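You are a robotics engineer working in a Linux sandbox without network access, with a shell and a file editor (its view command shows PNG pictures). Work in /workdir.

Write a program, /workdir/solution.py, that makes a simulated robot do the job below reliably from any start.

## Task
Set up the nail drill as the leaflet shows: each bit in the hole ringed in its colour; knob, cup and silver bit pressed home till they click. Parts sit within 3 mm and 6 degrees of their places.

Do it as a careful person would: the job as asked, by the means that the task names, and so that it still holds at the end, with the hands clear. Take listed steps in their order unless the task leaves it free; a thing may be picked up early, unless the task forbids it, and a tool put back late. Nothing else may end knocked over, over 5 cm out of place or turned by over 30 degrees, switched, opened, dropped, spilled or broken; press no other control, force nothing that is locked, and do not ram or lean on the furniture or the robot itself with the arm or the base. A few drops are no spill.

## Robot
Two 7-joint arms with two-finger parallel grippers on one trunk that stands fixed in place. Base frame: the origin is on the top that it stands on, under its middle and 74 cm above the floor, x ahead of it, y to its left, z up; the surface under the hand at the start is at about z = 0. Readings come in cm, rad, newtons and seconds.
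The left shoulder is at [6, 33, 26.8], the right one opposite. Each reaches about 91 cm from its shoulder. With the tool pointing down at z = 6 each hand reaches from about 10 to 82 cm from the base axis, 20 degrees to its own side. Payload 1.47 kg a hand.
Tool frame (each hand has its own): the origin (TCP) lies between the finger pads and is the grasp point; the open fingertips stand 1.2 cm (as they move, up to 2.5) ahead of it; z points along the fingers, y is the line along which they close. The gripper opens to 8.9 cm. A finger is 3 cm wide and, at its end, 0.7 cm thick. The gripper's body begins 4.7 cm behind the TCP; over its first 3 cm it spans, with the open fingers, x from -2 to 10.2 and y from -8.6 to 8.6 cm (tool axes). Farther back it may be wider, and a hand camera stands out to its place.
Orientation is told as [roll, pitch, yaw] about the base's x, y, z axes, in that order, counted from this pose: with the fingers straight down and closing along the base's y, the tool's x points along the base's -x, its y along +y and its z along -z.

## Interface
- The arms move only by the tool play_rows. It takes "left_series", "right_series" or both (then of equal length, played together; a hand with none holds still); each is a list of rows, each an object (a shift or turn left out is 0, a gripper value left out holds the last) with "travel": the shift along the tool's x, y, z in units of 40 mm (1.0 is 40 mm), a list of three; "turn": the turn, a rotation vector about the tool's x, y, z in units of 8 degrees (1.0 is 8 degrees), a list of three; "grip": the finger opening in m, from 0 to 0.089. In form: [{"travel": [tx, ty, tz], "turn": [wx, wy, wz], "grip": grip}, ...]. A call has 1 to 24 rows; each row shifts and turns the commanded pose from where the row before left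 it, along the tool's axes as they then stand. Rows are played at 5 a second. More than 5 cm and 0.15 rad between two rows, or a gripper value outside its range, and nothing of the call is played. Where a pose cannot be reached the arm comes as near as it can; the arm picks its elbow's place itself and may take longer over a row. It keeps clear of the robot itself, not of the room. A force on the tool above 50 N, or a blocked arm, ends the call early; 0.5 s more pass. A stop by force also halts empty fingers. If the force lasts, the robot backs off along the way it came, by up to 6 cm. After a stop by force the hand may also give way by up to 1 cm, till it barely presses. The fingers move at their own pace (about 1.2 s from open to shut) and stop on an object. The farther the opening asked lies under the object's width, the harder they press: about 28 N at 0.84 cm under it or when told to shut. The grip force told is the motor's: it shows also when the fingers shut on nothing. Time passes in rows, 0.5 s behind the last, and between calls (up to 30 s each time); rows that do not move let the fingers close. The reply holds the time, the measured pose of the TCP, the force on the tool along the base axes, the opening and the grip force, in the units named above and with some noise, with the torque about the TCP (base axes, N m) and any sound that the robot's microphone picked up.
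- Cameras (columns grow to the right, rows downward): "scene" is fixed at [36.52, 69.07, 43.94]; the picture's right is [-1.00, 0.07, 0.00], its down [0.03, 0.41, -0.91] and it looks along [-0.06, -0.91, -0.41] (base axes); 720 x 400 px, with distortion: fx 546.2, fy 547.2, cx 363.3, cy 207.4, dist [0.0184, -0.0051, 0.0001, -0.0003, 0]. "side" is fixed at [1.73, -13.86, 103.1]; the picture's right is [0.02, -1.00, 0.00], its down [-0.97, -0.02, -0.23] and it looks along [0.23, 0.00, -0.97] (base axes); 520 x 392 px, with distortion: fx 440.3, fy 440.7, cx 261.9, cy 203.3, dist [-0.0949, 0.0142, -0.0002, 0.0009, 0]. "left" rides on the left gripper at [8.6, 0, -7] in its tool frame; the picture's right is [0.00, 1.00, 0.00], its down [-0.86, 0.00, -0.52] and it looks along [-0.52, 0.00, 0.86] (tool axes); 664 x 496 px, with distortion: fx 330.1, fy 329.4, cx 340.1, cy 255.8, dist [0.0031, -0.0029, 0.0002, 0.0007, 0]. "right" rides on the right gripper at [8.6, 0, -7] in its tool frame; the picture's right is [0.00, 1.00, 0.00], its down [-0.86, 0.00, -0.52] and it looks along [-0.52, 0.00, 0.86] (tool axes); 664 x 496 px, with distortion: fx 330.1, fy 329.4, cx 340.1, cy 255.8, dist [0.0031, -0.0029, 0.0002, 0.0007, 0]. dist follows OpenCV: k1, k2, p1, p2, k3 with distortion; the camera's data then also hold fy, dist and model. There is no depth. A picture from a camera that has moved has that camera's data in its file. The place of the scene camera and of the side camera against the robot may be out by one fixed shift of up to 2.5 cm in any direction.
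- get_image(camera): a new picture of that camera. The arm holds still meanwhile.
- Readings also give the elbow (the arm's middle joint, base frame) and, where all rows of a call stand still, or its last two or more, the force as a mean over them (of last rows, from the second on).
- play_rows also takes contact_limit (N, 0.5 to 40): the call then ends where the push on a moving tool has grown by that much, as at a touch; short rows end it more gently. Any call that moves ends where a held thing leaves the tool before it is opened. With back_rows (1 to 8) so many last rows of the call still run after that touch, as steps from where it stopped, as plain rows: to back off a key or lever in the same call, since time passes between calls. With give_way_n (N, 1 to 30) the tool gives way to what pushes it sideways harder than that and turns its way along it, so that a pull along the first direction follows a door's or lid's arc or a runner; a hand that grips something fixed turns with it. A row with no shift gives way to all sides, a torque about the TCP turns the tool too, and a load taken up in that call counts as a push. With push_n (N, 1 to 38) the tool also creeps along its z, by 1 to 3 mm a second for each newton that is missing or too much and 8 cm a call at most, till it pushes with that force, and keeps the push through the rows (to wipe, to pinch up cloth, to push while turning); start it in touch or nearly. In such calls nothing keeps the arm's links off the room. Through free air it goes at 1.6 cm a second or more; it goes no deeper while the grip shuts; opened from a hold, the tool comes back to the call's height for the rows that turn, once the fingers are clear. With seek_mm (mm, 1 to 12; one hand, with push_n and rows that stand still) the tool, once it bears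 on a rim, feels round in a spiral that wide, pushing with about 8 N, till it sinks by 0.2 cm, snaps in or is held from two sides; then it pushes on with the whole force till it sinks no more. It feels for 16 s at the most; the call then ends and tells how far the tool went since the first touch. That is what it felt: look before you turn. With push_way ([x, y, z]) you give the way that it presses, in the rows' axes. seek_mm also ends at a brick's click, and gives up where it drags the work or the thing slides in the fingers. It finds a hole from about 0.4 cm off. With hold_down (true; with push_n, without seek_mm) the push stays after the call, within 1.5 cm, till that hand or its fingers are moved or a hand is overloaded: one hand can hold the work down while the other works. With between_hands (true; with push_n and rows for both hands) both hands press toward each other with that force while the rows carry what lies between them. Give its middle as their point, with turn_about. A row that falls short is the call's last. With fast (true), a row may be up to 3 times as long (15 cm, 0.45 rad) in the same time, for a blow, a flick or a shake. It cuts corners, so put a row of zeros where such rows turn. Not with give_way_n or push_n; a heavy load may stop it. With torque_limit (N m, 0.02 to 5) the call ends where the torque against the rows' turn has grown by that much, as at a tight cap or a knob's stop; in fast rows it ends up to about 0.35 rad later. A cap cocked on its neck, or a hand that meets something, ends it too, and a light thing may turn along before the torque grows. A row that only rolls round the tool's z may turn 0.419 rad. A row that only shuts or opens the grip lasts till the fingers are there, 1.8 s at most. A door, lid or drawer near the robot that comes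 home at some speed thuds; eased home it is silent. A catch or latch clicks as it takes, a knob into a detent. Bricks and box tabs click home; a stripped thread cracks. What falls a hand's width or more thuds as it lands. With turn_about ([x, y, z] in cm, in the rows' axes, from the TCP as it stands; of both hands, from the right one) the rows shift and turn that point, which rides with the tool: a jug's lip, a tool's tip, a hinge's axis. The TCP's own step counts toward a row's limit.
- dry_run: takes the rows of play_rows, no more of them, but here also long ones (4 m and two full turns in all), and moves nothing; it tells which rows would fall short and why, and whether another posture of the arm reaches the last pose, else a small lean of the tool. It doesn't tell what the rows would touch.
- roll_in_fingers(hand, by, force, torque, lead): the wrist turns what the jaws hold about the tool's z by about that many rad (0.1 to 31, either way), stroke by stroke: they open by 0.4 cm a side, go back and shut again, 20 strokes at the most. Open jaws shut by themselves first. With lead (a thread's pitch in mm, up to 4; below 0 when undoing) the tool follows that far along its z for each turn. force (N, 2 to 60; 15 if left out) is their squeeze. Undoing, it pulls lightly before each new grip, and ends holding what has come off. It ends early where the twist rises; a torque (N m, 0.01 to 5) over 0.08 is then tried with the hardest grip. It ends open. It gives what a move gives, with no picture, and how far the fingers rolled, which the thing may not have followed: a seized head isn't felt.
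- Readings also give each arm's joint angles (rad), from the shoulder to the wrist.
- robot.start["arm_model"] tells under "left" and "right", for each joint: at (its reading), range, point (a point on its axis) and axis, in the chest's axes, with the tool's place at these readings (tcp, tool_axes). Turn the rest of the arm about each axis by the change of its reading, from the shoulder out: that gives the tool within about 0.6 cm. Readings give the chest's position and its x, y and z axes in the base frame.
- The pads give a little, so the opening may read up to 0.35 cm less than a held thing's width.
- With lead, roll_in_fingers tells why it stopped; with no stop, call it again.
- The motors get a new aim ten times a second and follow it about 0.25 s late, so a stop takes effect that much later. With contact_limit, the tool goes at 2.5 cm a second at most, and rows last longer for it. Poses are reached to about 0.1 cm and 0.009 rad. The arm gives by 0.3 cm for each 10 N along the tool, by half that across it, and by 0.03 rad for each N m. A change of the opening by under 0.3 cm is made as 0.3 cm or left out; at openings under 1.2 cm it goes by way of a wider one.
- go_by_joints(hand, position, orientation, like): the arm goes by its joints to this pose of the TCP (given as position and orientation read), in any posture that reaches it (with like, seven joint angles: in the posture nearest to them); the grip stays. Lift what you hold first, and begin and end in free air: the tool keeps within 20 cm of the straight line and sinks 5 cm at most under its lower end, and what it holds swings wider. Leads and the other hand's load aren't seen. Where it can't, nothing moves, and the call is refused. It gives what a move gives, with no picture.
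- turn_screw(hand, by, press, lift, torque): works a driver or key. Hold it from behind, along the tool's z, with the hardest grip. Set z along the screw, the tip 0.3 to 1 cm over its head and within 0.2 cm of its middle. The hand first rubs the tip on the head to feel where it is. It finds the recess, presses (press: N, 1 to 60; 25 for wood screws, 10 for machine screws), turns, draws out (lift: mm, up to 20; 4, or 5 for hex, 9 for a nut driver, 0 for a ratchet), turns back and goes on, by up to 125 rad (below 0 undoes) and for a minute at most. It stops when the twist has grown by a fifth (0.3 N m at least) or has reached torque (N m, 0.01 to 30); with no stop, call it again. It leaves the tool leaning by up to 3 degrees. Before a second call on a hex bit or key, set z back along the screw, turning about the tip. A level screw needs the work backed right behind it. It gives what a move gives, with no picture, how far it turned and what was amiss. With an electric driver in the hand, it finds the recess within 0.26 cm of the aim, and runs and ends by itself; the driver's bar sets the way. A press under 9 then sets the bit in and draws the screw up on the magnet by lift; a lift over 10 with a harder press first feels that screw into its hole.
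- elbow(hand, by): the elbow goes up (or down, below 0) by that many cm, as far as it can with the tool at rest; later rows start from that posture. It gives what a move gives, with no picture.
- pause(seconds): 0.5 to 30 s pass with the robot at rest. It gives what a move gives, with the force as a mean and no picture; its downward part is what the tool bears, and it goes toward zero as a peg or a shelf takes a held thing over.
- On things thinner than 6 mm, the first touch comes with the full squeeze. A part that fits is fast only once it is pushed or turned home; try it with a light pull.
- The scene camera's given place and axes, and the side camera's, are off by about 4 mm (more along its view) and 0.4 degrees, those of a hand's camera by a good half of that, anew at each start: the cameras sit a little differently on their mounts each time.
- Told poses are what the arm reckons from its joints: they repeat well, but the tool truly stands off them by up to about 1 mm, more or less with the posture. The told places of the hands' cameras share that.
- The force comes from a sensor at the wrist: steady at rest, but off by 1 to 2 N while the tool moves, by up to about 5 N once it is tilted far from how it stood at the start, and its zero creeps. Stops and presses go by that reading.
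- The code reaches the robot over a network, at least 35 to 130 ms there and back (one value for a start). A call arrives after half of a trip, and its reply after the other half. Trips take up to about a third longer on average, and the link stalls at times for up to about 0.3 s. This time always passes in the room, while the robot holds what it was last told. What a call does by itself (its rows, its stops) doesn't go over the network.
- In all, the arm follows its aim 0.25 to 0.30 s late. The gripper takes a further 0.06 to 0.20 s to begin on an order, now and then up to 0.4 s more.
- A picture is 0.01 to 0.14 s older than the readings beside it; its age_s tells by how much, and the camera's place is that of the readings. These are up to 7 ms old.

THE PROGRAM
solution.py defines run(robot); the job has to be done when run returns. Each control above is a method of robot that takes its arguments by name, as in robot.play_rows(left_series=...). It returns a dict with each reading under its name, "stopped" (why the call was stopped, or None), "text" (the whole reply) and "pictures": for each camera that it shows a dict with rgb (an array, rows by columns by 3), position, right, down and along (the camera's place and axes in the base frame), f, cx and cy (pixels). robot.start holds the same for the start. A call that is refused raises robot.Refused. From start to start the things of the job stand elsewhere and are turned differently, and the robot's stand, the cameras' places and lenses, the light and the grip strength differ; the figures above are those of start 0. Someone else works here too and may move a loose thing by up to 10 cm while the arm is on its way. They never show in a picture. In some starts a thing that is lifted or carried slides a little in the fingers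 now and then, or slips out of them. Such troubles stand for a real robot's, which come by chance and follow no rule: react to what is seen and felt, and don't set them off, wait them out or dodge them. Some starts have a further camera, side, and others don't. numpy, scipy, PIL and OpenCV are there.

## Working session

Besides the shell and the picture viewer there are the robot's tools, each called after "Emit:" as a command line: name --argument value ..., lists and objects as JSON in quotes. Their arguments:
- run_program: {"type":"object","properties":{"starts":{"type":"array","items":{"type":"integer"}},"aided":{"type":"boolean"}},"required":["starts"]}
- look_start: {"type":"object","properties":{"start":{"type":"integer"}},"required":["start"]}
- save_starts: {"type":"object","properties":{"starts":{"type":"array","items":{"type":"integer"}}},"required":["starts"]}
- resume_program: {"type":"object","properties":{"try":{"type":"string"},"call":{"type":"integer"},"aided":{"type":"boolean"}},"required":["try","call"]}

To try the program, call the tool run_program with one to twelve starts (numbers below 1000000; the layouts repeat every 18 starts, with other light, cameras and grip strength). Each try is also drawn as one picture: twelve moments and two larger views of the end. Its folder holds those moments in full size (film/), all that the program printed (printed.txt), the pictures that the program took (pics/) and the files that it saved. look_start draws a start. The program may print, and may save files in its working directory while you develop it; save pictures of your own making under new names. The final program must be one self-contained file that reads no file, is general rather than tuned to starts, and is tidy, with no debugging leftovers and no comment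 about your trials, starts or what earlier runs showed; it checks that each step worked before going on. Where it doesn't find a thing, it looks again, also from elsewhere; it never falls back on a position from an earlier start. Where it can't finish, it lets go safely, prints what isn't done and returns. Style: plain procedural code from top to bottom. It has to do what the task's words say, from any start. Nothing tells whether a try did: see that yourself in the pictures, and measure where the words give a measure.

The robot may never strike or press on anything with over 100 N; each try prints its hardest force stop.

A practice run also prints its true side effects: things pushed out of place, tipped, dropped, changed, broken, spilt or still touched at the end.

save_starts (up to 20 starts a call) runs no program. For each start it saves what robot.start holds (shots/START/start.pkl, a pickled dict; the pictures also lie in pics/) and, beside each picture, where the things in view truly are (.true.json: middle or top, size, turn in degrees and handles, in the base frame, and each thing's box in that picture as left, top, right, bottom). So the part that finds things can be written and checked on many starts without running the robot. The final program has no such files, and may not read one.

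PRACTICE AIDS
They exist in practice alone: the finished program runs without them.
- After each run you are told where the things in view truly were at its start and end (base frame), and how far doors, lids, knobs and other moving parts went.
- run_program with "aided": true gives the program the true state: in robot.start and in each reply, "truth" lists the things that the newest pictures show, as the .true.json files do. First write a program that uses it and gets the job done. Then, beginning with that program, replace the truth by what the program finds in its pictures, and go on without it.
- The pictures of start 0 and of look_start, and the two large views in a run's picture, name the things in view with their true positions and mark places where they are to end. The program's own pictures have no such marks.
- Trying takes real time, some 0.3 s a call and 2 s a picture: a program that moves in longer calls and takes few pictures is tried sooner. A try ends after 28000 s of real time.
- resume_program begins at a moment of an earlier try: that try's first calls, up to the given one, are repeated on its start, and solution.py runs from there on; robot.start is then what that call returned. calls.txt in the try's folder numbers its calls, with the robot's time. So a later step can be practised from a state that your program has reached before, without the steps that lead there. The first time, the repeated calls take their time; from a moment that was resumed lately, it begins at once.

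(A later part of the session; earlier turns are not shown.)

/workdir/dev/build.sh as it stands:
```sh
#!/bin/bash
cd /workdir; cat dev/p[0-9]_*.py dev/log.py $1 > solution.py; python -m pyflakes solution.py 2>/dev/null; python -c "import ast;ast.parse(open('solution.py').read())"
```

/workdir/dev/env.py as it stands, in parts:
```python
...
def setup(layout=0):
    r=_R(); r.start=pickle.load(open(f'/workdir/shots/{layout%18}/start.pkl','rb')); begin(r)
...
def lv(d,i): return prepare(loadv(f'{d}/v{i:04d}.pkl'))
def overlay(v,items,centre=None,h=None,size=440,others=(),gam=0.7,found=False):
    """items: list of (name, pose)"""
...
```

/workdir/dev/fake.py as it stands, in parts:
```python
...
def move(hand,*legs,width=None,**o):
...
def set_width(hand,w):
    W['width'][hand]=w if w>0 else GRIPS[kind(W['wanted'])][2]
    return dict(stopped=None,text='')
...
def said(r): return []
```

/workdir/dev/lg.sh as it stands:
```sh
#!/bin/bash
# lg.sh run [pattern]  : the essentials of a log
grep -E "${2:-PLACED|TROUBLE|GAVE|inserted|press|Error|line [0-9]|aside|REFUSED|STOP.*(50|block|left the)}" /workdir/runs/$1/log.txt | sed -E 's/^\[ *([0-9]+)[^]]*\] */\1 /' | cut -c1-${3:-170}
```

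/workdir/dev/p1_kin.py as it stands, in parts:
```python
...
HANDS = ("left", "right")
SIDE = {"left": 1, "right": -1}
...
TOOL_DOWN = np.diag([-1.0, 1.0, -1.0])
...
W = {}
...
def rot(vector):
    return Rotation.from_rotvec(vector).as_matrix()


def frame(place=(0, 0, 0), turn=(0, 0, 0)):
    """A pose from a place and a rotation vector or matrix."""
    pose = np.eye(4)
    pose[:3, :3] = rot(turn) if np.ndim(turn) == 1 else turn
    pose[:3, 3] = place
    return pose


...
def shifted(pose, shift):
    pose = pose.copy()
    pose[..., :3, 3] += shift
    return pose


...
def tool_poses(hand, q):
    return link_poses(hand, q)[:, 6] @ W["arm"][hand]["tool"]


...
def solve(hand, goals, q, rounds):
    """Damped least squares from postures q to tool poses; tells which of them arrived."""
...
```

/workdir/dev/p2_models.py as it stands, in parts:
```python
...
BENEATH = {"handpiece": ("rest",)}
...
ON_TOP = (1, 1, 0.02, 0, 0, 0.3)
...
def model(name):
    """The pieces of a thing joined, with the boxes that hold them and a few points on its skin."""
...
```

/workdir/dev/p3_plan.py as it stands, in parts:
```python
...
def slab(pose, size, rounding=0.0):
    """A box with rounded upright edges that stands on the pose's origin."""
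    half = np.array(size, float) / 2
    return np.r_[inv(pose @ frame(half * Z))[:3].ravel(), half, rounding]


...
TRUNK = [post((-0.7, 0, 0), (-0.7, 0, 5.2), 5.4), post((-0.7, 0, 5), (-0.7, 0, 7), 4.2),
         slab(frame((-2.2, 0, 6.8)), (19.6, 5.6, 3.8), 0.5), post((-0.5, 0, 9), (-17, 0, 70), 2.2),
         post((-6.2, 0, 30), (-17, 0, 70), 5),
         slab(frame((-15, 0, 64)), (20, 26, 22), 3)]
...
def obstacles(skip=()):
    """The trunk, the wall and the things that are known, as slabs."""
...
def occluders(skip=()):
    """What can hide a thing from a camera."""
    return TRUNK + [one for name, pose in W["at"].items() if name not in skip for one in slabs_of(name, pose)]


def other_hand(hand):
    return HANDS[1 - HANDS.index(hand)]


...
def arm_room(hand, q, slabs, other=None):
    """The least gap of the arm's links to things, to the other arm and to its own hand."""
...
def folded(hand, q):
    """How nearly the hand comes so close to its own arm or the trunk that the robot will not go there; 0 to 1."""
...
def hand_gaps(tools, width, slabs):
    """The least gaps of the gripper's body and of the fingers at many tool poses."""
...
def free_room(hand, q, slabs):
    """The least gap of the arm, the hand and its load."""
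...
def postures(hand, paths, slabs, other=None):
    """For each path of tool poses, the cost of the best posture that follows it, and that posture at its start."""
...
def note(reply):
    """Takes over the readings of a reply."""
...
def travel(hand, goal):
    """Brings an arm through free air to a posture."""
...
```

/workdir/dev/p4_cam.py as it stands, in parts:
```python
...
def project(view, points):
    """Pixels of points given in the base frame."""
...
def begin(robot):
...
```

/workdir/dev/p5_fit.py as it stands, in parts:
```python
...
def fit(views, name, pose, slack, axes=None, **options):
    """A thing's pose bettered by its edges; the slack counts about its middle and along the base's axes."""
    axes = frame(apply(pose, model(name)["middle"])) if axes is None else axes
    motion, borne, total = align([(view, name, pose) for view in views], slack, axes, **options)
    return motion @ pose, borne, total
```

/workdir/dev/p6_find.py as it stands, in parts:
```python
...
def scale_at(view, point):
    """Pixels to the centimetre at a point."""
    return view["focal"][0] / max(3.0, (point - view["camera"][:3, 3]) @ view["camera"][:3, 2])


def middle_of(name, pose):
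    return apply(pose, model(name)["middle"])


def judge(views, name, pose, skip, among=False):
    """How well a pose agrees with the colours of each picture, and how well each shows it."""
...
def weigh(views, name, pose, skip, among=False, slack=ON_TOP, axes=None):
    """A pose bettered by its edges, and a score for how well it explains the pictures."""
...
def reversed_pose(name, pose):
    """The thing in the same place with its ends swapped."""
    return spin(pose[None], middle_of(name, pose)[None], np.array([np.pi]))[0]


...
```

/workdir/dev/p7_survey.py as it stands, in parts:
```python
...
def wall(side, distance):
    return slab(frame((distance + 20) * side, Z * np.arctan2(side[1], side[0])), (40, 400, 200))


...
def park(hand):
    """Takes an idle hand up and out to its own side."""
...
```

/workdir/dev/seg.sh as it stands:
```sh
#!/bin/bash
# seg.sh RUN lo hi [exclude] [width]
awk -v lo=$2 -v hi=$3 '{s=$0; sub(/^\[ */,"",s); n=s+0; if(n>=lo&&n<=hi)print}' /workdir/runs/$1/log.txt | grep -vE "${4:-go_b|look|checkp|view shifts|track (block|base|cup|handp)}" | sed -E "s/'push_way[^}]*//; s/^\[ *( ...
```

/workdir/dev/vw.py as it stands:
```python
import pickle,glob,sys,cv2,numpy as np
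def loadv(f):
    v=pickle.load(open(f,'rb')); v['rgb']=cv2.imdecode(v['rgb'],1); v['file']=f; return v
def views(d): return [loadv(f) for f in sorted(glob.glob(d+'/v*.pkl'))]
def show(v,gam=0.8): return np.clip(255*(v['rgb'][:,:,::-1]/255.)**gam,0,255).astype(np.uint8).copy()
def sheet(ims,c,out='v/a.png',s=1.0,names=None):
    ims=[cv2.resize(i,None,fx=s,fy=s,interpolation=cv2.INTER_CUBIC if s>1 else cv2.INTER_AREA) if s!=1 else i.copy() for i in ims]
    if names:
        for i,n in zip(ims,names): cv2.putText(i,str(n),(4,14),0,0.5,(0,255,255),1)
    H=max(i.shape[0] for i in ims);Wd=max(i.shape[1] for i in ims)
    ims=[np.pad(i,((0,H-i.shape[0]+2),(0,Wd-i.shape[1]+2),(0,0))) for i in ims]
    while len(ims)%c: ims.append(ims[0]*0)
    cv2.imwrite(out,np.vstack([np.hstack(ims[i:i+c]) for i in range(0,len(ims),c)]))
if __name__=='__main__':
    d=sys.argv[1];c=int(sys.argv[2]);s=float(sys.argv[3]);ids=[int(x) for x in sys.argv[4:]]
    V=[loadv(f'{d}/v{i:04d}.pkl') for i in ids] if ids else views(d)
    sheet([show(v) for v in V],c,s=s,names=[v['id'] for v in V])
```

```bash
cd /workdir && dev/lg.sh 020_start5 "orange sleeve 2" 190 | head -8; echo; dev/lg.sh 020_start12 "plan (cup|hand)|TROUBLE|PLACED (cup|hand)|press|STOP.*50|inserted|sought|aside" 200 | tail -52 | head -34
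```

```text
27 found orange sleeve 2 0.49 [ 17.16 -37.17  -0.  ] z[0. 0. 1.] yaw40.8
306 plan orange sleeve 2 left 3.7 2.9 [-1.01  0.    3.19] z[ 0.5   0.   -0.87] yaw180.0
313 recheck orange sleeve 2 0.33 [ 17.16 -37.17  -0.  ] z[0. 0. 1.] yaw40.8 -> None
313 TROUBLE the orange sleeve 2 is not where it was
313 hunt ['orange sleeve 2'] [ 20.  -38.    0.5]
317 found orange sleeve 2 0.52 [ 17.22 -37.17  -0.  ] z[0. 0. 1.] yaw-74.3
317 plan orange sleeve 2 left 3.8 2.9 [-1.01  0.    3.19] z[ 0.5   0.   -0.87] yaw180.0
321 recheck orange sleeve 2 0.33 [ 17.22 -37.17  -0.  ] z[0. 0. 1.] yaw-74.3 -> None

661 inserted to 4.76 short 0.16 of 4 [0.08 0.15 4.76] z[-0.01 -0.01  1.  ] yaw22.3
662 sought to 4.73 [-0.09 -0.04  4.73] z[-0.02 -0.    1.  ] yaw21.9 ["left joints allow a turn about the tool's z of: [0.873, -5.236]", 'the left tool went since the first touch: [-0.08, 0.24, -0.03]'
664 TROUBLE the handpiece does not go in
679 inserted to 4.7 short 0.2 of 4 [0.08 0.1  4.7 ] z[-0. -0.  1.] yaw22.2
680 sought to 4.69 [-0.14  0.47  4.69] z[ 0.   -0.01  1.  ] yaw21.7 ["left joints allow a turn about the tool's z of: [0.698, -5.236]", 'the left tool went since the first touch: [0.38, 0.07, -0.01]',
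686 inserted to 4.55 short 0.14 of 4 [-0.01 -0.01  4.55] z[-0. -0.  1.] yaw22.4
687 sought to 4.55 [-0.26 -0.14  4.55] z[-0.01 -0.    1.  ] yaw21.3 ["left joints allow a turn about the tool's z of: [0.698, -5.236]", 'the left tool went since the first touch: [-0.01, 0.31, -0.02]'
693 inserted to 4.36 short 0.19 of 4 [0.   0.06 4.36] z[0. 0. 1.] yaw22.4
694 sought to 4.32 [-0.26 -0.01  4.32] z[-0. -0.  1.] yaw21.4 ["left joints allow a turn about the tool's z of: [0.698, -5.236]", 'the left tool went since the first touch: [0.0, 0.31, -0.03]', 'stops
700 inserted to 4.34 short 0.22 of 4 [-0.05 -0.03  4.34] z[-0.  0.  1.] yaw22.4
701 sought to 4.31 [-0.32 -0.12  4.31] z[-0.01 -0.    1.  ] yaw21.3 ["left joints allow a turn about the tool's z of: [0.698, -5.236]", 'the left tool went since the first touch: [-0.02, 0.36, -0.03]'
707 inserted to 4.32 short 0.25 of 4 [-0.07  0.07  4.32] z[ 0. -0.  1.] yaw22.4
708 sought to 4.31 [-0.41  0.32  4.31] z[-0.01 -0.01  1.  ] yaw22.1 ["left joints allow a turn about the tool's z of: [0.698, -5.236]", 'the left tool went since the first touch: [0.32, 0.27, -0.03]',
714 inserted to 4.33 short 0.26 of 4 [ 0.05 -0.02  4.33] z[-0.   -0.01  1.  ] yaw22.4
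715 sought to 4.28 [-0.07 -0.18  4.28] z[-0.01 -0.01  1.  ] yaw21.3 ["left joints allow a turn about the tool's z of: [0.698, -5.236]", 'the left tool went since the first touch: [-0.08, 0.22, -0.05]'
724 inserted to 4.31 short 0.28 of 4 [0.01 0.1  4.31] z[-0. -0.  1.] yaw22.5
725 sought to 4.32 [-0.29  0.35  4.32] z[-0.01 -0.    1.  ] yaw22.2 ["left joints allow a turn about the tool's z of: [0.698, -5.236]", 'the left tool went since the first touch: [0.32, 0.21, 0.0]', '
727 TROUBLE the handpiece does not go in
742 inserted to 4.47 short 0.3 of 4 [-0.04  0.08  4.47] z[-0. -0.  1.] yaw22.6
743 sought to 4.42 [-0.18 -0.09  4.42] z[-0.01 -0.    1.  ] yaw21.9 ["left joints allow a turn about the tool's z of: [0.698, -5.236]", 'the left tool went since the first touch: [-0.06, 0.24, -0.02]'
749 inserted to 4.36 short 0.25 of 4 [0.01 0.13 4.36] z[-0.01 -0.01  1.  ] yaw22.5
750 sought to 4.33 [-0.05 -0.09  4.33] z[-0.02 -0.01  1.  ] yaw21.5 ["left joints allow a turn about the tool's z of: [0.698, -5.236]", 'the left tool went since the first touch: [-0.12, 0.24, -0.04]'
756 inserted to 4.39 short 0.32 of 4 [0.07 0.09 4.39] z[-0. -0.  1.] yaw22.4
757 sought to 4.37 [-0.2   0.41  4.37] z[-0.01 -0.01  1.  ] yaw21.5 ["left joints allow a turn about the tool's z of: [0.698, -5.236]", 'the left tool went since the first touch: [0.39, 0.15, -0.02]',
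763 inserted to 4.36 short 0.33 of 4 [-0.09 -0.01  4.36] z[ 0.   -0.01  1.  ] yaw22.5
764 sought to 4.35 [-0.18 -0.13  4.35] z[-0.01 -0.01  1.  ] yaw21.3 ["left joints allow a turn about the tool's z of: [0.698, -5.411]", 'the left tool went since the first touch: [-0.03, 0.22, -0.03]'
776 inserted to 4.62 short 0.3 of 4 [0.02 0.11 4.62] z[-0. -0.  1.] yaw22.3
777 sought to 4.61 [-0.37  0.32  4.61] z[ 0.   -0.01  1.  ] yaw21.9 ["left joints allow a turn about the tool's z of: [0.698, -5.236]", 'the left tool went since the first touch: [0.31, 0.26, 0.0]', '
783 inserted to 4.76 short 0.36 of 4 [-0.01  0.01  4.76] z[-0.01 -0.01  1.  ] yaw22.2
784 sought to 4.73 [-0.29 -0.16  4.73] z[-0.01 -0.01  1.  ] yaw21.7 ["left joints allow a turn about the tool's z of: [0.698, -5.236]", 'the left tool went since the first touch: [-0.05, 0.37, -0.03]'
790 inserted to 4.76 short 0.33 of 4 [-0.07  0.05  4.76] z[ 0. -0.  1.] yaw22.7
791 sought to 4.72 [-0.21 -0.09  4.72] z[-0.01 -0.    1.  ] yaw21.2 ["left joints allow a turn about the tool's z of: [0.698, -5.236]", 'the left tool went since the first touch: [-0.01, 0.23, -0.03]'
793 TROUBLE the handpiece does not go in
812 inserted to 4.63 short 0.31 of 4 [0.08 0.05 4.63] z[-0.  0.  1.] yaw-0.3
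```

```bash
cd /workdir && dev/lg.sh 020_start12 "cup" 170 | grep -v track | head -12; cat > dev/rv.py <<'E'
# rv.py RUN:call:name[:halfsize_cm] ...  crops of saved views with the believed pose, with scores
exec(open('/workdir/dev/env.py').read())
ims=[]
for a in sys.argv[1:]:
    d,c,n,*h=a.split(':'); setup(int(d.split('start')[1])); v=lv('/workdir/runs/'+d,int(c)); W['at']=dict(v['at']); W['walls']=[wall(X,200)]
    p=W['at'].get(n)
    if p is None:
        hand=[k for k,x in v['held'].items() if x[0]==n][0]; p=tool_poses(hand,v['q'][hand])[0]@v['held'][hand][1]
        if hand==v['hand']: p=v['tool']@v['held'][hand][1]
    skip=(n,)+BENEATH.get(n,()); s,q=weigh([v],n,p,skip); sr,qr=weigh([v],n,reversed_pose(n,p),skip)
    print(a,'score',round(s,2),'rev',round(sr,2),'judge',np.round(judge([v],n,q,skip),2).ravel(),'borne',round(fit([v],n,q,ON_TOP,others=occluders(skip))[1],2),'d',(q-p)[:3,3].round(2))
    m=middle_of(n,p); ims.append(overlay(v,[(n,q)],centre=project(v,m),h=scale_at(v,m)*(float(h[0]) if h else model(n)['reach']*1.7),size=400,others=occluders(skip)))
sheet(ims,4)
E
ls runs/020_start12/v0[0-5]*.pkl | sed 's/.*\/v0*//;s/.pkl//' | tr '\n' ' ' | tail -c 120
```

```text
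26 found cup 0.56 [79.75 15.34  1.81] z[-1.    0.03  0.  ] yaw-91.5
463 plan cup left 2.0 5.2 [-1.02  0.    4.38] z[ 0.56  0.   -0.83] yaw180.0
469 recheck cup 0.82 [79.75 15.34  1.81] z[-1.    0.03  0.  ] yaw-91.5 -> [79.9  15.08  1.84] z[-1.    0.08  0.  ] yaw-94.4
493 PLACED cup 0.6 [-0.1  -0.02  0.04] z[0.01 0.04 1.  ] yaw-108.7
505 PLACED cup 0.52 [-0.1   0.03  0.06] z[0.   0.01 1.  ] yaw-108.7
516 PLACED cup 0.51 [-0.04  0.04  0.07] z[ 0.01 -0.    1.  ] yaw-108.7
953 END ['the cup is not pressed home', 'the handpiece is not found', 'the silver bit has nothing to go into'] 4
477 478 481 482 485 486 492 493 504 505 515 516 520 537 547 548 551 552 558 559 565 566 572 573 579 580 586 587 593 594 
```

```bash
cd /workdir && python dev/rv.py 020_start12:26:cup 020_start12:469:cup 020_start12:492:cup 020_start12:493:cup "020_start5:313:orange sleeve 2:4" 020_start9:539:handpiece 020_start9:543:handpiece 020_start9:548:handpiece 2>&1 | tail -9
```

```text
Traceback (most recent call last):
  File "/workdir/dev/rv.py", line 5, in <module>
    d,c,n,*h=a.split(':'); setup(int(d.split('start')[1])); v=lv('/workdir/runs/'+d,int(c)); W['at']=dict(v['at']); W['walls']=[wall(X,200)]
                                                              ~~^^^^^^^^^^^^^^^^^^^^^^^^^^^
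  File "<string>", line 19, in lv
  File "/workdir/dev/vw.py", line 3, in loadv
    v=pickle.load(open(f,'rb')); v['rgb']=cv2.imdecode(v['rgb'],1); v['file']=f; return v
                  ~~~~^^^^^^^^
FileNotFoundError: [Errno 2] No such file or directory: '/workdir/runs/020_start12/v0026.pkl'
```

View /workdir/v/a.png

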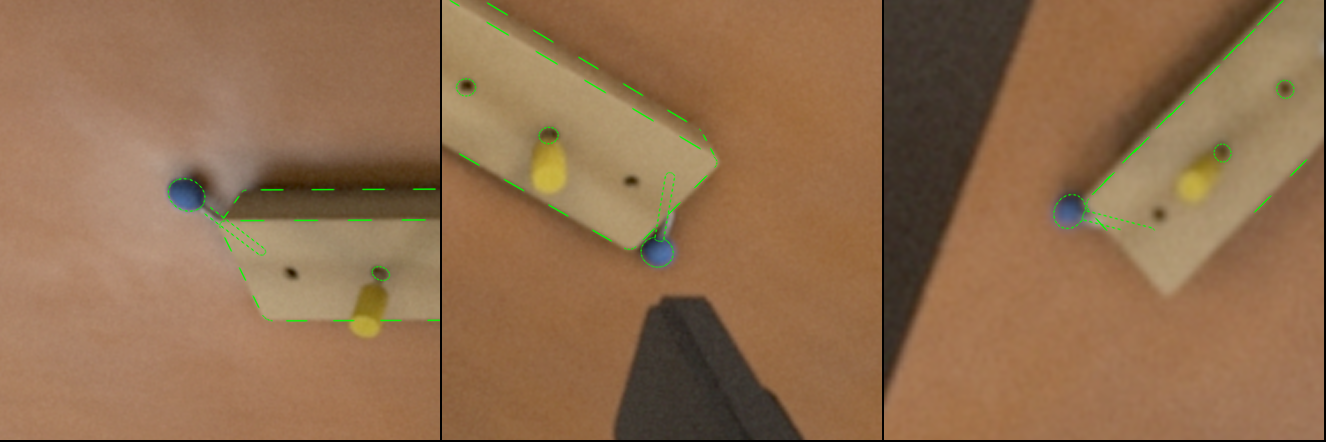

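```bash
cd /workdir && python dev/rv.py 020_start12:469:cup 020_start12:478:cup 020_start12:492:cup 020_start12:493:cup "020_start5:313:orange sleeve 2:4" 020_start9:539:handpiece 020_start9:543:handpiece 020_start9:548:handpiece 2>&1 | tail -9
```

```text
020_start12:469:cup score 0.76 rev 0.82 judge [ 0.87 15.78] borne 0.85 d [ 0.15 -0.26  0.03]
020_start12:478:cup score 0.06 rev 0.02 judge [0.59 0.02] borne 0.75 d [ 0.25 -0.11 -0.02]
020_start12:492:cup score 0.34 rev 0.32 judge [0.61 0.65] borne 0.69 d [-0.23  0.02  0.03]
020_start12:493:cup score 0.47 rev 0.45 judge [0.78 0.39] borne 0.63 d [ 0.26  0.05 -0.  ]
020_start5:313:orange sleeve 2:4 score 0.22 rev 0.23 judge [ 0.22 22.79] borne 0.99 d [ 0.22 -0.04 -0.  ]
020_start9:539:handpiece score 0.25 rev 0.05 judge [ 0.56 18.8 ] borne 0.36 d [-0.    0.02  0.01]
020_start9:543:handpiece score 0.15 rev 0.07 judge [0.31 3.86] borne 0.38 d [0.44 0.24 0.  ]
020_start9:548:handpiece score 0.32 rev 0.08 judge [ 0.48 11.64] borne 0.8 d [0.15 0.36 0.01]
```

View /workdir/v/a.png

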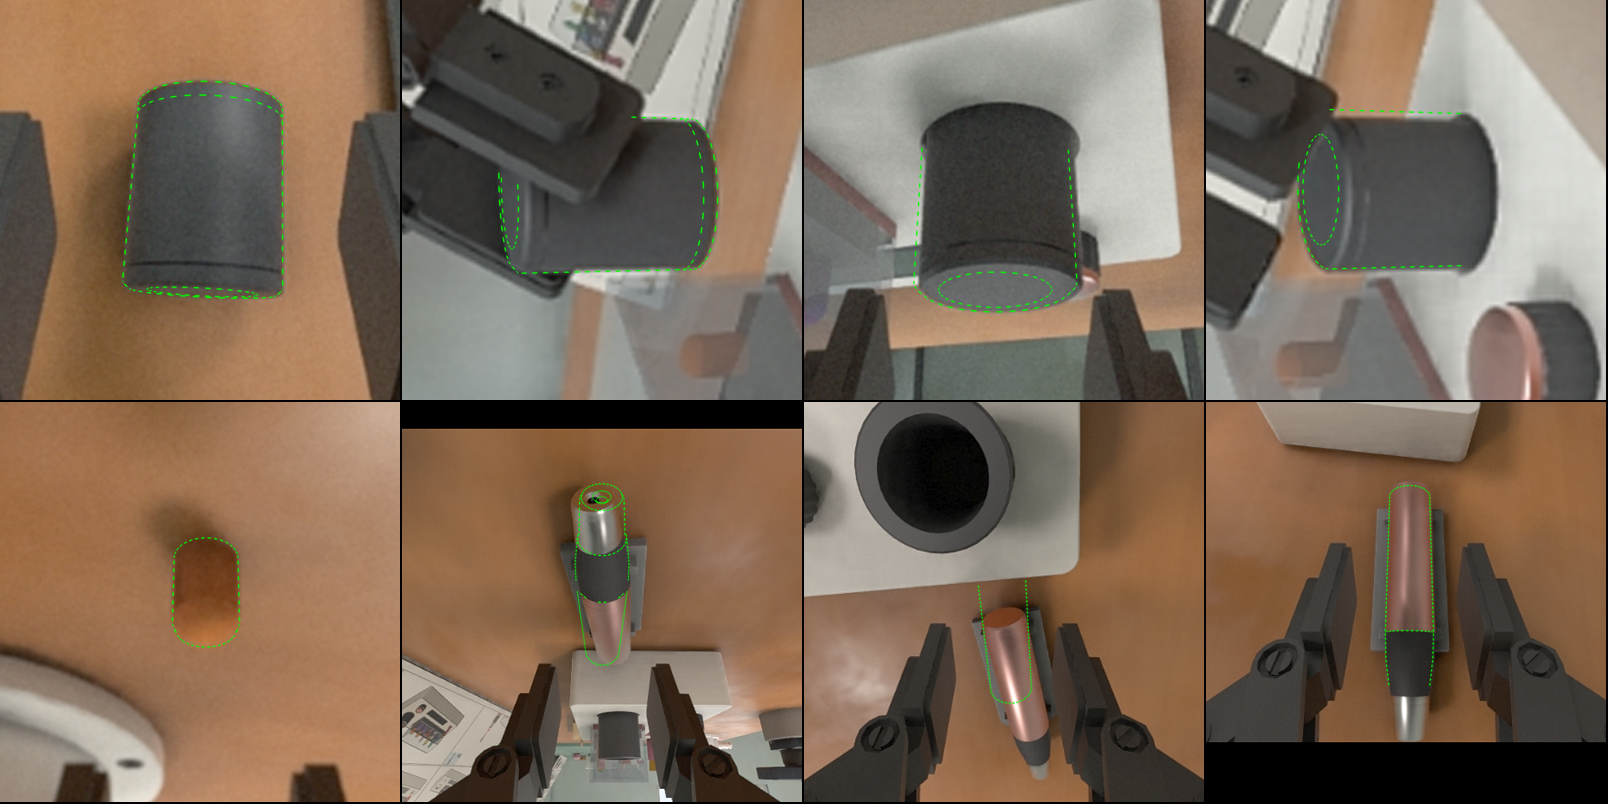

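```bash
cd /workdir && cat > dev/x2.py <<'E'


def run(robot):
    import os
    begin(robot)
    dice = np.random.default_rng(os.getpid())
    W["walls"] = [slab(frame((62, 0, 0)), (44, 300, 29)), slab(frame((50, 0, 0)), (54, 300, 8)), slab(frame((0, 0, 0)), (200, 300, 4.5)), wall(X, 70)]
    for hand in HANDS:
        move(hand, (shifted(W["tool"][hand], Z * max(1, 40 - W["tool"][hand][2, 3])), 4))
    for hand in HANDS:
        park(hand)
        set_width(hand, 2.9)
    out, t0 = [], _time.time()
    while _time.time() - t0 < 700:
        hand = HANDS[dice.integers(2)]
        park(other_hand(hand))
        for rep in range(5):
            for _ in range(200):
                k = dice.choice(3, p=(0.45, 0.35, 0.2))
                centre = np.array([(6, 33 * SIDE[hand], 0), (6, -33 * SIDE[hand], 0), (1, 0, 0)][k], float)
                b = dice.uniform(-1.9, 1.9)
                out_dir = rot(Z * b) @ X
                R = rot(Z * (b + dice.uniform(-0.9, 0.9))) @ rot(Y * dice.uniform(0, 1.1)) @ TOOL_DOWN @ rot(Z * (dice.choice([0, np.pi]) + dice.normal(0, 0.3)))
                z = dice.uniform(7, 9)
                tools = np.array([frame(centre + r * out_dir + Z * z, R) for r in np.arange(20, 4, -0.5)])
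                slabs = obstacles()
                c, q = postures(hand, tools[:1, None], slabs)
                if not np.isfinite(c[0]) or free_room(hand, q, slabs)[0] < 1.5 or folded(hand, q)[0] > 0.1:
                    continue
                qs = [q[0]]
                for t in tools[1:]:
                    n, ok = solve(hand, t[None], qs[-1][None], 8)
                    if not ok[0] or min(hand_gaps(t[None], 2.9, slabs))[0] < -0.3 or arm_room(hand, n, slabs)[0] < -2.5:
                        break
                    qs.append(n[0])
                if len(qs) > 6 and (min(hand_gaps(tools[len(qs) - 1][None], 2.9, TRUNK))[0] < 1 or arm_room(hand, qs[-1][None], slabs)[0] < 1):
                    break
            try:
                W["refused"] = {h: [] for h in HANDS}
                travel(hand, qs[0])
            except Trouble:
                continue
            if np.abs(W["q"][hand] - qs[0]).max() > 0.15:
                continue
            reached = 0
            for i in range(len(qs) - 1, 0, -1):
                t = tools[i]
                try:
                    r = note(W["robot"].go_by_joints(hand=hand, position=t[:3, 3].tolist(), orientation=Rotation.from_matrix(t[:3, :3] @ TOOL_DOWN).as_euler("xyz").tolist(), like=qs[i].tolist()))
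                    reached = i
                    break
                except W["robot"].Refused:
                    pass
            rec = dict(hand=hand, k=k, qs=qs, reached=reached, q1=dict(W["q"]), t1=W["tool"][hand])
            if reached < len(qs) - 1 and np.abs(W["q"][hand] - qs[reached]).max() < 0.5:
                r = move(hand, (tools[len(qs) - 1], 0.5), contact_limit=8)
                rec.update(q2=dict(W["q"]), t2=W["tool"][hand], stop=r["stopped"], text=said(r))
            out.append(rec)
            _pickle.dump(out, open("edge.pkl", "wb"))
            move(hand, (tools[0], 2))
E
dev/build.sh dev/x2.py
```

```text
(no output)
```

Emit:
run_program --starts '[0,18,36]' --aided true

```text
start 0: the program crashed; ended at 624 s after 471 calls; force stops 4, the hardest at 69 N; side effects: none; picture: runs/021_start0/film.png
truly, at the start (base frame, cm): bit block middle [19.1, 13.6, 1.7], turned -96.0 degrees; green bullet bit middle [36.4, 12.8, 3.0], turned 91.0 degrees; yellow barrel bit middle [36.2, 22.4, 2.8], turned 91.0 degrees; pink cone bit middle [36.5, 6.4, 2.8], turned 91.0 degrees; blue ball bit middle [6.2, -7.1, 0.4], turned 63.0 degrees; white flame bit middle [36.4, 9.6, 2.8], turned 91.0 degrees; red drum bit middle [62.1, 4.4, 0.6], turned -24.0 degrees; wire brush middle [36.5, 3.3, 3.7], turned 91.0 degrees; orange sanding sleeve middle [39.8, -20.1, 1.0], turned 155.0 degrees; orange sanding sleeve middle [19.6, -16.3, 1.0], turned 48.0 degrees; purple sanding sleeve middle [15.2, -20.1, 1.0], turned 161.0 degrees; purple sanding sleeve middle [22.6, -47.7, 1.0], turned 38.0 degrees; clear hood middle [46.0, 12.8, 2.8], turned -81.0 degrees; drill handpiece middle [38.2, -36.1, 1.8], turned -21.0 degrees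; speed knob middle [17.9, -52.0, 0.9], turned 120.0 degrees; charging cup middle [14.1, -8.6, 1.8], turned -48.0 degrees
truly, at the end (base frame, cm): bit block middle [18.0, 17.0, 1.7], turned -103.0 degrees; green bullet bit middle [40.0, 20.9, 2.9], turned 107.0 degrees; yellow barrel bit middle [37.2, 30.1, 2.8], turned 107.0 degrees; pink cone bit middle [41.6, 14.7, 2.7], turned 108.0 degrees; blue ball bit middle [6.2, -7.1, 0.4], turned 63.0 degrees; white flame bit middle [41.0, 17.8, 2.8], turned 107.0 degrees; red drum bit middle [62.1, 4.4, 0.6], turned -24.0 degrees; wire brush middle [42.7, 11.9, 3.7], turned 105.0 degrees; orange sanding sleeve middle [39.8, -20.1, 1.0], turned 155.0 degrees; orange sanding sleeve middle [16.6, -13.8, 1.0], turned 138.0 degrees; purple sanding sleeve middle [15.2, -20.1, 1.0], turned 161.0 degrees; purple sanding sleeve middle [22.6, -47.7, 1.0], turned 38.0 degrees; clear hood middle [47.5, 13.4, 2.8], turned -75.0 degrees; drill handpiece middle [38.2, -36.1, 1.8], turned -21.0 degrees; speed knob middle [17.9, -52.0, 0.9], turned 120.0 degrees; charging cup middle [9.7, -1.2, 1.8], turned 90.0 degrees
Traceback (most recent call last):
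  File "solution.py", line 2149, in run
    park(other_hand(hand))
    ~~~~^^^^^^^^^^^^^^^^^^
  File "solution.py", line 1340, in park
    return travel(hand, W["park"][hand])
  File "solution.py", line 668, in travel
    raise Trouble(f"the {hand} arm has no free way")
<run_path>.Trouble: the left arm has no free way

start 18: the program crashed; ended at 364 s after 266 calls; force stops 2, the hardest at 56 N; side effects: none; picture: runs/021_start18/film.png
truly, at the start (base frame, cm): bit block middle [19.1, 13.6, 1.7], turned -96.0 degrees; green bullet bit middle [36.4, 12.8, 3.0], turned 91.0 degrees; yellow barrel bit middle [36.2, 22.4, 2.8], turned 91.0 degrees; pink cone bit middle [36.5, 6.4, 2.8], turned 91.0 degrees; blue ball bit middle [6.2, -7.1, 0.4], turned 63.0 degrees; white flame bit middle [36.4, 9.6, 2.8], turned 91.0 degrees; red drum bit middle [62.1, 4.4, 0.6], turned -24.0 degrees; wire brush middle [36.5, 3.3, 3.7], turned 91.0 degrees; orange sanding sleeve middle [39.8, -20.1, 1.0], turned 155.0 degrees; orange sanding sleeve middle [19.6, -16.3, 1.0], turned 48.0 degrees; purple sanding sleeve middle [15.2, -20.1, 1.0], turned 161.0 degrees; purple sanding sleeve middle [22.6, -47.7, 1.0], turned 38.0 degrees; clear hood middle [46.0, 12.8, 2.8], turned -81.0 degrees; drill handpiece middle [38.2, -36.1, 1.8], turned -21.0 degrees; speed knob middle [17.9, -52.0, 0.9], turned 120.0 degrees; charging cup middle [14.1, -8.6, 1.8], turned -48.0 degrees
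truly, at the end (base frame, cm): bit block middle [19.3, 16.9, 1.7], turned -96.0 degrees; green bullet bit middle [28.6, 0.5, 2.9], turned -176.0 degrees; yellow barrel bit middle [19.3, -0.5, 2.8], turned 45.0 degrees; pink cone bit middle [35.0, 1.1, 2.7], turned -175.0 degrees; blue ball bit middle [6.2, -7.1, 0.4], turned 63.0 degrees; white flame bit middle [32.1, 0.8, 2.8], turned -138.0 degrees; red drum bit middle [62.1, 4.4, 0.6], turned -24.0 degrees; wire brush middle [38.4, 1.2, 3.7], turned 173.0 degrees; orange sanding sleeve middle [19.6, -16.3, 1.0], turned 48.0 degrees; purple sanding sleeve middle [15.2, -20.1, 1.0], turned 161.0 degrees; purple sanding sleeve middle [22.6, -47.7, 1.0], turned 38.0 degrees; clear hood middle [46.0, 12.8, 2.8], turned -81.0 degrees; drill handpiece middle [38.2, -36.1, 1.8], turned -21.0 degrees; speed knob middle [17.9, -52.0, 0.9], turned 120.0 degrees; charging cup middle [14.1, -8.6, 1.8], turned -48.0 degrees; silver carbide bit middle [25.5, 0.2, 2.6], turned -175.0 degrees
Traceback (most recent call last):
  File "solution.py", line 2149, in run
    park(other_hand(hand))
    ~~~~^^^^^^^^^^^^^^^^^^
  File "solution.py", line 1340, in park
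    return travel(hand, W["park"][hand])
  File "solution.py", line 668, in travel
    raise Trouble(f"the {hand} arm has no free way")
<run_path>.Trouble: the left arm has no free way

start 36: the program ran to its end; ended at 679 s after 463 calls; force stops 5, the hardest at 79 N; side effects: none; picture: runs/021_start36/film.png
truly, at the start (base frame, cm): bit block middle [19.1, 13.6, 1.7], turned -96.0 degrees; green bullet bit middle [36.4, 12.8, 3.0], turned 91.0 degrees; yellow barrel bit middle [36.2, 22.4, 2.8], turned 91.0 degrees; pink cone bit middle [36.5, 6.4, 2.8], turned 91.0 degrees; blue ball bit middle [6.2, -7.1, 0.4], turned 63.0 degrees; white flame bit middle [36.4, 9.6, 2.8], turned 91.0 degrees; red drum bit middle [62.1, 4.4, 0.6], turned -24.0 degrees; wire brush middle [36.5, 3.3, 3.7], turned 91.0 degrees; orange sanding sleeve middle [39.8, -20.1, 1.0], turned 155.0 degrees; orange sanding sleeve middle [19.6, -16.3, 1.0], turned 48.0 degrees; purple sanding sleeve middle [15.2, -20.1, 1.0], turned 161.0 degrees; purple sanding sleeve middle [22.6, -47.7, 1.0], turned 38.0 degrees; clear hood middle [46.0, 12.8, 2.8], turned -81.0 degrees; drill handpiece middle [38.2, -36.1, 1.8], turned -21.0 degrees; speed knob middle [17.9, -52.0, 0.9], turned 120.0 degrees; charging cup middle [14.1, -8.6, 1.8], turned -48.0 degrees
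truly, at the end (base frame, cm): bit block middle [19.1, 13.6, 1.7], turned -96.0 degrees; green bullet bit middle [38.1, -8.1, 2.9], turned 106.0 degrees; yellow barrel bit middle [38.6, 1.5, 2.8], turned 113.0 degrees; pink cone bit middle [38.2, -14.5, 2.7], turned 78.0 degrees; blue ball bit middle [6.2, -7.1, 0.4], turned 63.0 degrees; white flame bit middle [38.3, -11.3, 2.8], turned 107.0 degrees; red drum bit middle [62.1, 4.4, 0.6], turned -24.0 degrees; wire brush middle [37.9, -17.9, 3.7], turned 100.0 degrees; orange sanding sleeve middle [39.8, -20.1, 1.0], turned 155.0 degrees; orange sanding sleeve middle [19.6, -16.3, 1.0], turned 48.0 degrees; purple sanding sleeve middle [15.2, -20.1, 1.0], turned 161.0 degrees; purple sanding sleeve middle [21.8, -54.1, 1.0], turned 24.0 degrees; clear hood middle [52.3, -0.3, 2.8], turned -77.0 degrees; drill handpiece middle [38.2, -36.1, 1.8], turned -21.0 degrees; speed knob middle [17.8, -54.5, 0.9], turned 114.0 degrees; charging cup middle [18.5, -2.1, 1.8], turned -17.0 degrees
```

```bash
cd /workdir; for s in 0 18 36; do dev/seg.sh 021_start$s 0 9999 "REFUSED|look" 230 | grep -B1 -E "STOP.*(above|force|block|50)" | grep -v "^--" | head -10 | sed -E 's/ w [0-9.]+ g [0-9.]+//; s/the commanded pose.*//' | cut -c1-215; echo; done; for r in 020_start7 020_start8 020_start9 020_start10 020_start11 020_start12 020_start13 020_start17 020_start5; do grep -o "dq[0-9.]*" runs/$r/log.txt | cut -c3- | awk -v r=$r '{n++; if($1>0.3)a++; if($1>0.7)b++} END{printf "%s n=%d >0.3:%d >0.7:%d; ", substr(r,10),n,a,b}'; done
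```

```text
48 go_b r 0  [13.17, -51.7, 8.91] F [0.5, 0.4, 0.4]  dq0.01 q[-1.4 -0.6  0.5  3.   0.1  1.   2.4]  
49 go_b r 0  [26.74, -33.39, 3.99] F [1.5, 2.5, 1.1]  dq1.03 q[-0.7  0.2  1.   2.6 -0.5  1.2  1.4] STOP stopped (right hand): the force on the tool passed its limit at 50 N (the readings are fro 
137 play l 6  [16.44, 12.79, 8.86] F [-1.2, -0.7, -0.3]   
138 go_b l 0  [19.46, 6.26, 7.96] F [-0.4, -1.0, -0.3]  dq0.34 q[ 0.7 -0.3  0.3  2.9  0.7  0.6  1.1] STOP stopped (left hand): the force on the tool passed its limit at 50 N (the readings are from 


27 go_b l 0  [4.8, 52.97, 9.0] F [-0.2, -0.2, -0.2]  dq0.09 q[-1.9 -0.5  0.1  2.9  0.3  1.  -2.6]  
28 go_b l 0  [31.77, -3.73, 3.03] F [-1.4, -1.1, 0.8]  dq2.61 q[-1.5 -1.4  1.7  1.7  1.4  2.1 -0. ] STOP stopped (left hand): the force on the tool passed its limit at 50 N (the readings are from 

7 n=148 >0.3:0 >0.7:0; 8 n=101 >0.3:0 >0.7:0; 9 n=206 >0.3:3 >0.7:1; 10 n=205 >0.3:0 >0.7:0; 11 n=157 >0.3:1 >0.7:0; 12 n=261 >0.3:2 >0.7:0; 13 n=208 >0.3:5 >0.7:1; 17 n=169 >0.3:3 >0.7:1; 5 n=123 >0.3:0 >0.7:0; 
```

```bash
cd /workdir && ls dev | head -100 | tr '\n' ' ' && echo && wc -l dev/p[0-9]_*.py dev/log.py && cat dev/build.sh && free -m && nproc && df -h /workdir | tail -1
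```

```text
ba.py base.py build.sh cache_24.pkl cache_25.pkl cache_26.pkl cache_27.pkl cache_28.pkl cache_29.pkl cache_31.pkl e1.py e2.py e3.py e4.py e5.py e6.py ed.py env.py fake.py ks.py layouts0.pkl lg.sh log.py mont.py p1_kin.py p2_models.py p3_plan.py p4_cam.py p5_fit.py p6_find.py p7_survey.py p8_work.py p9_job.py prof.py rect.py refusals.pkl res.sh rv.py seg.sh t1.py t10.py t11.py t12.py t13.py t14.py t15.py t16.py t17.py t18.py t19.py t2.py t20.py t21.py t22.py t23.py t24.py t25.py t26.py t27.py t28.py t29.py t3.py t30.py t31.py t32.py t33.py t34.py t35.py t36.py t37.py t38.py t4.py t5.py t6.py t7.py t8.py t9.py t_ik.py vw.py x1.py x2.py 
   186 dev/p1_kin.py
   175 dev/p2_models.py
   307 dev/p3_plan.py
   105 dev/p4_cam.py
   117 dev/p5_fit.py
   292 dev/p6_find.py
   206 dev/p7_survey.py
   160 dev/p8_work.py
   475 dev/p9_job.py
   110 dev/log.py
  2133 total
#!/bin/bash
cd /workdir; cat dev/p[0-9]_*.py dev/log.py $1 > solution.py; python -m pyflakes solution.py 2>/dev/null; python -c "import ast;ast.parse(open('solution.py').read())"
               total        used        free      shared  buff/cache   available
Mem:            3984         315        3723          13         139        3669
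Swap:              0           0           0
2
/dev/vda        252G  4.4G   77G   6% /
```

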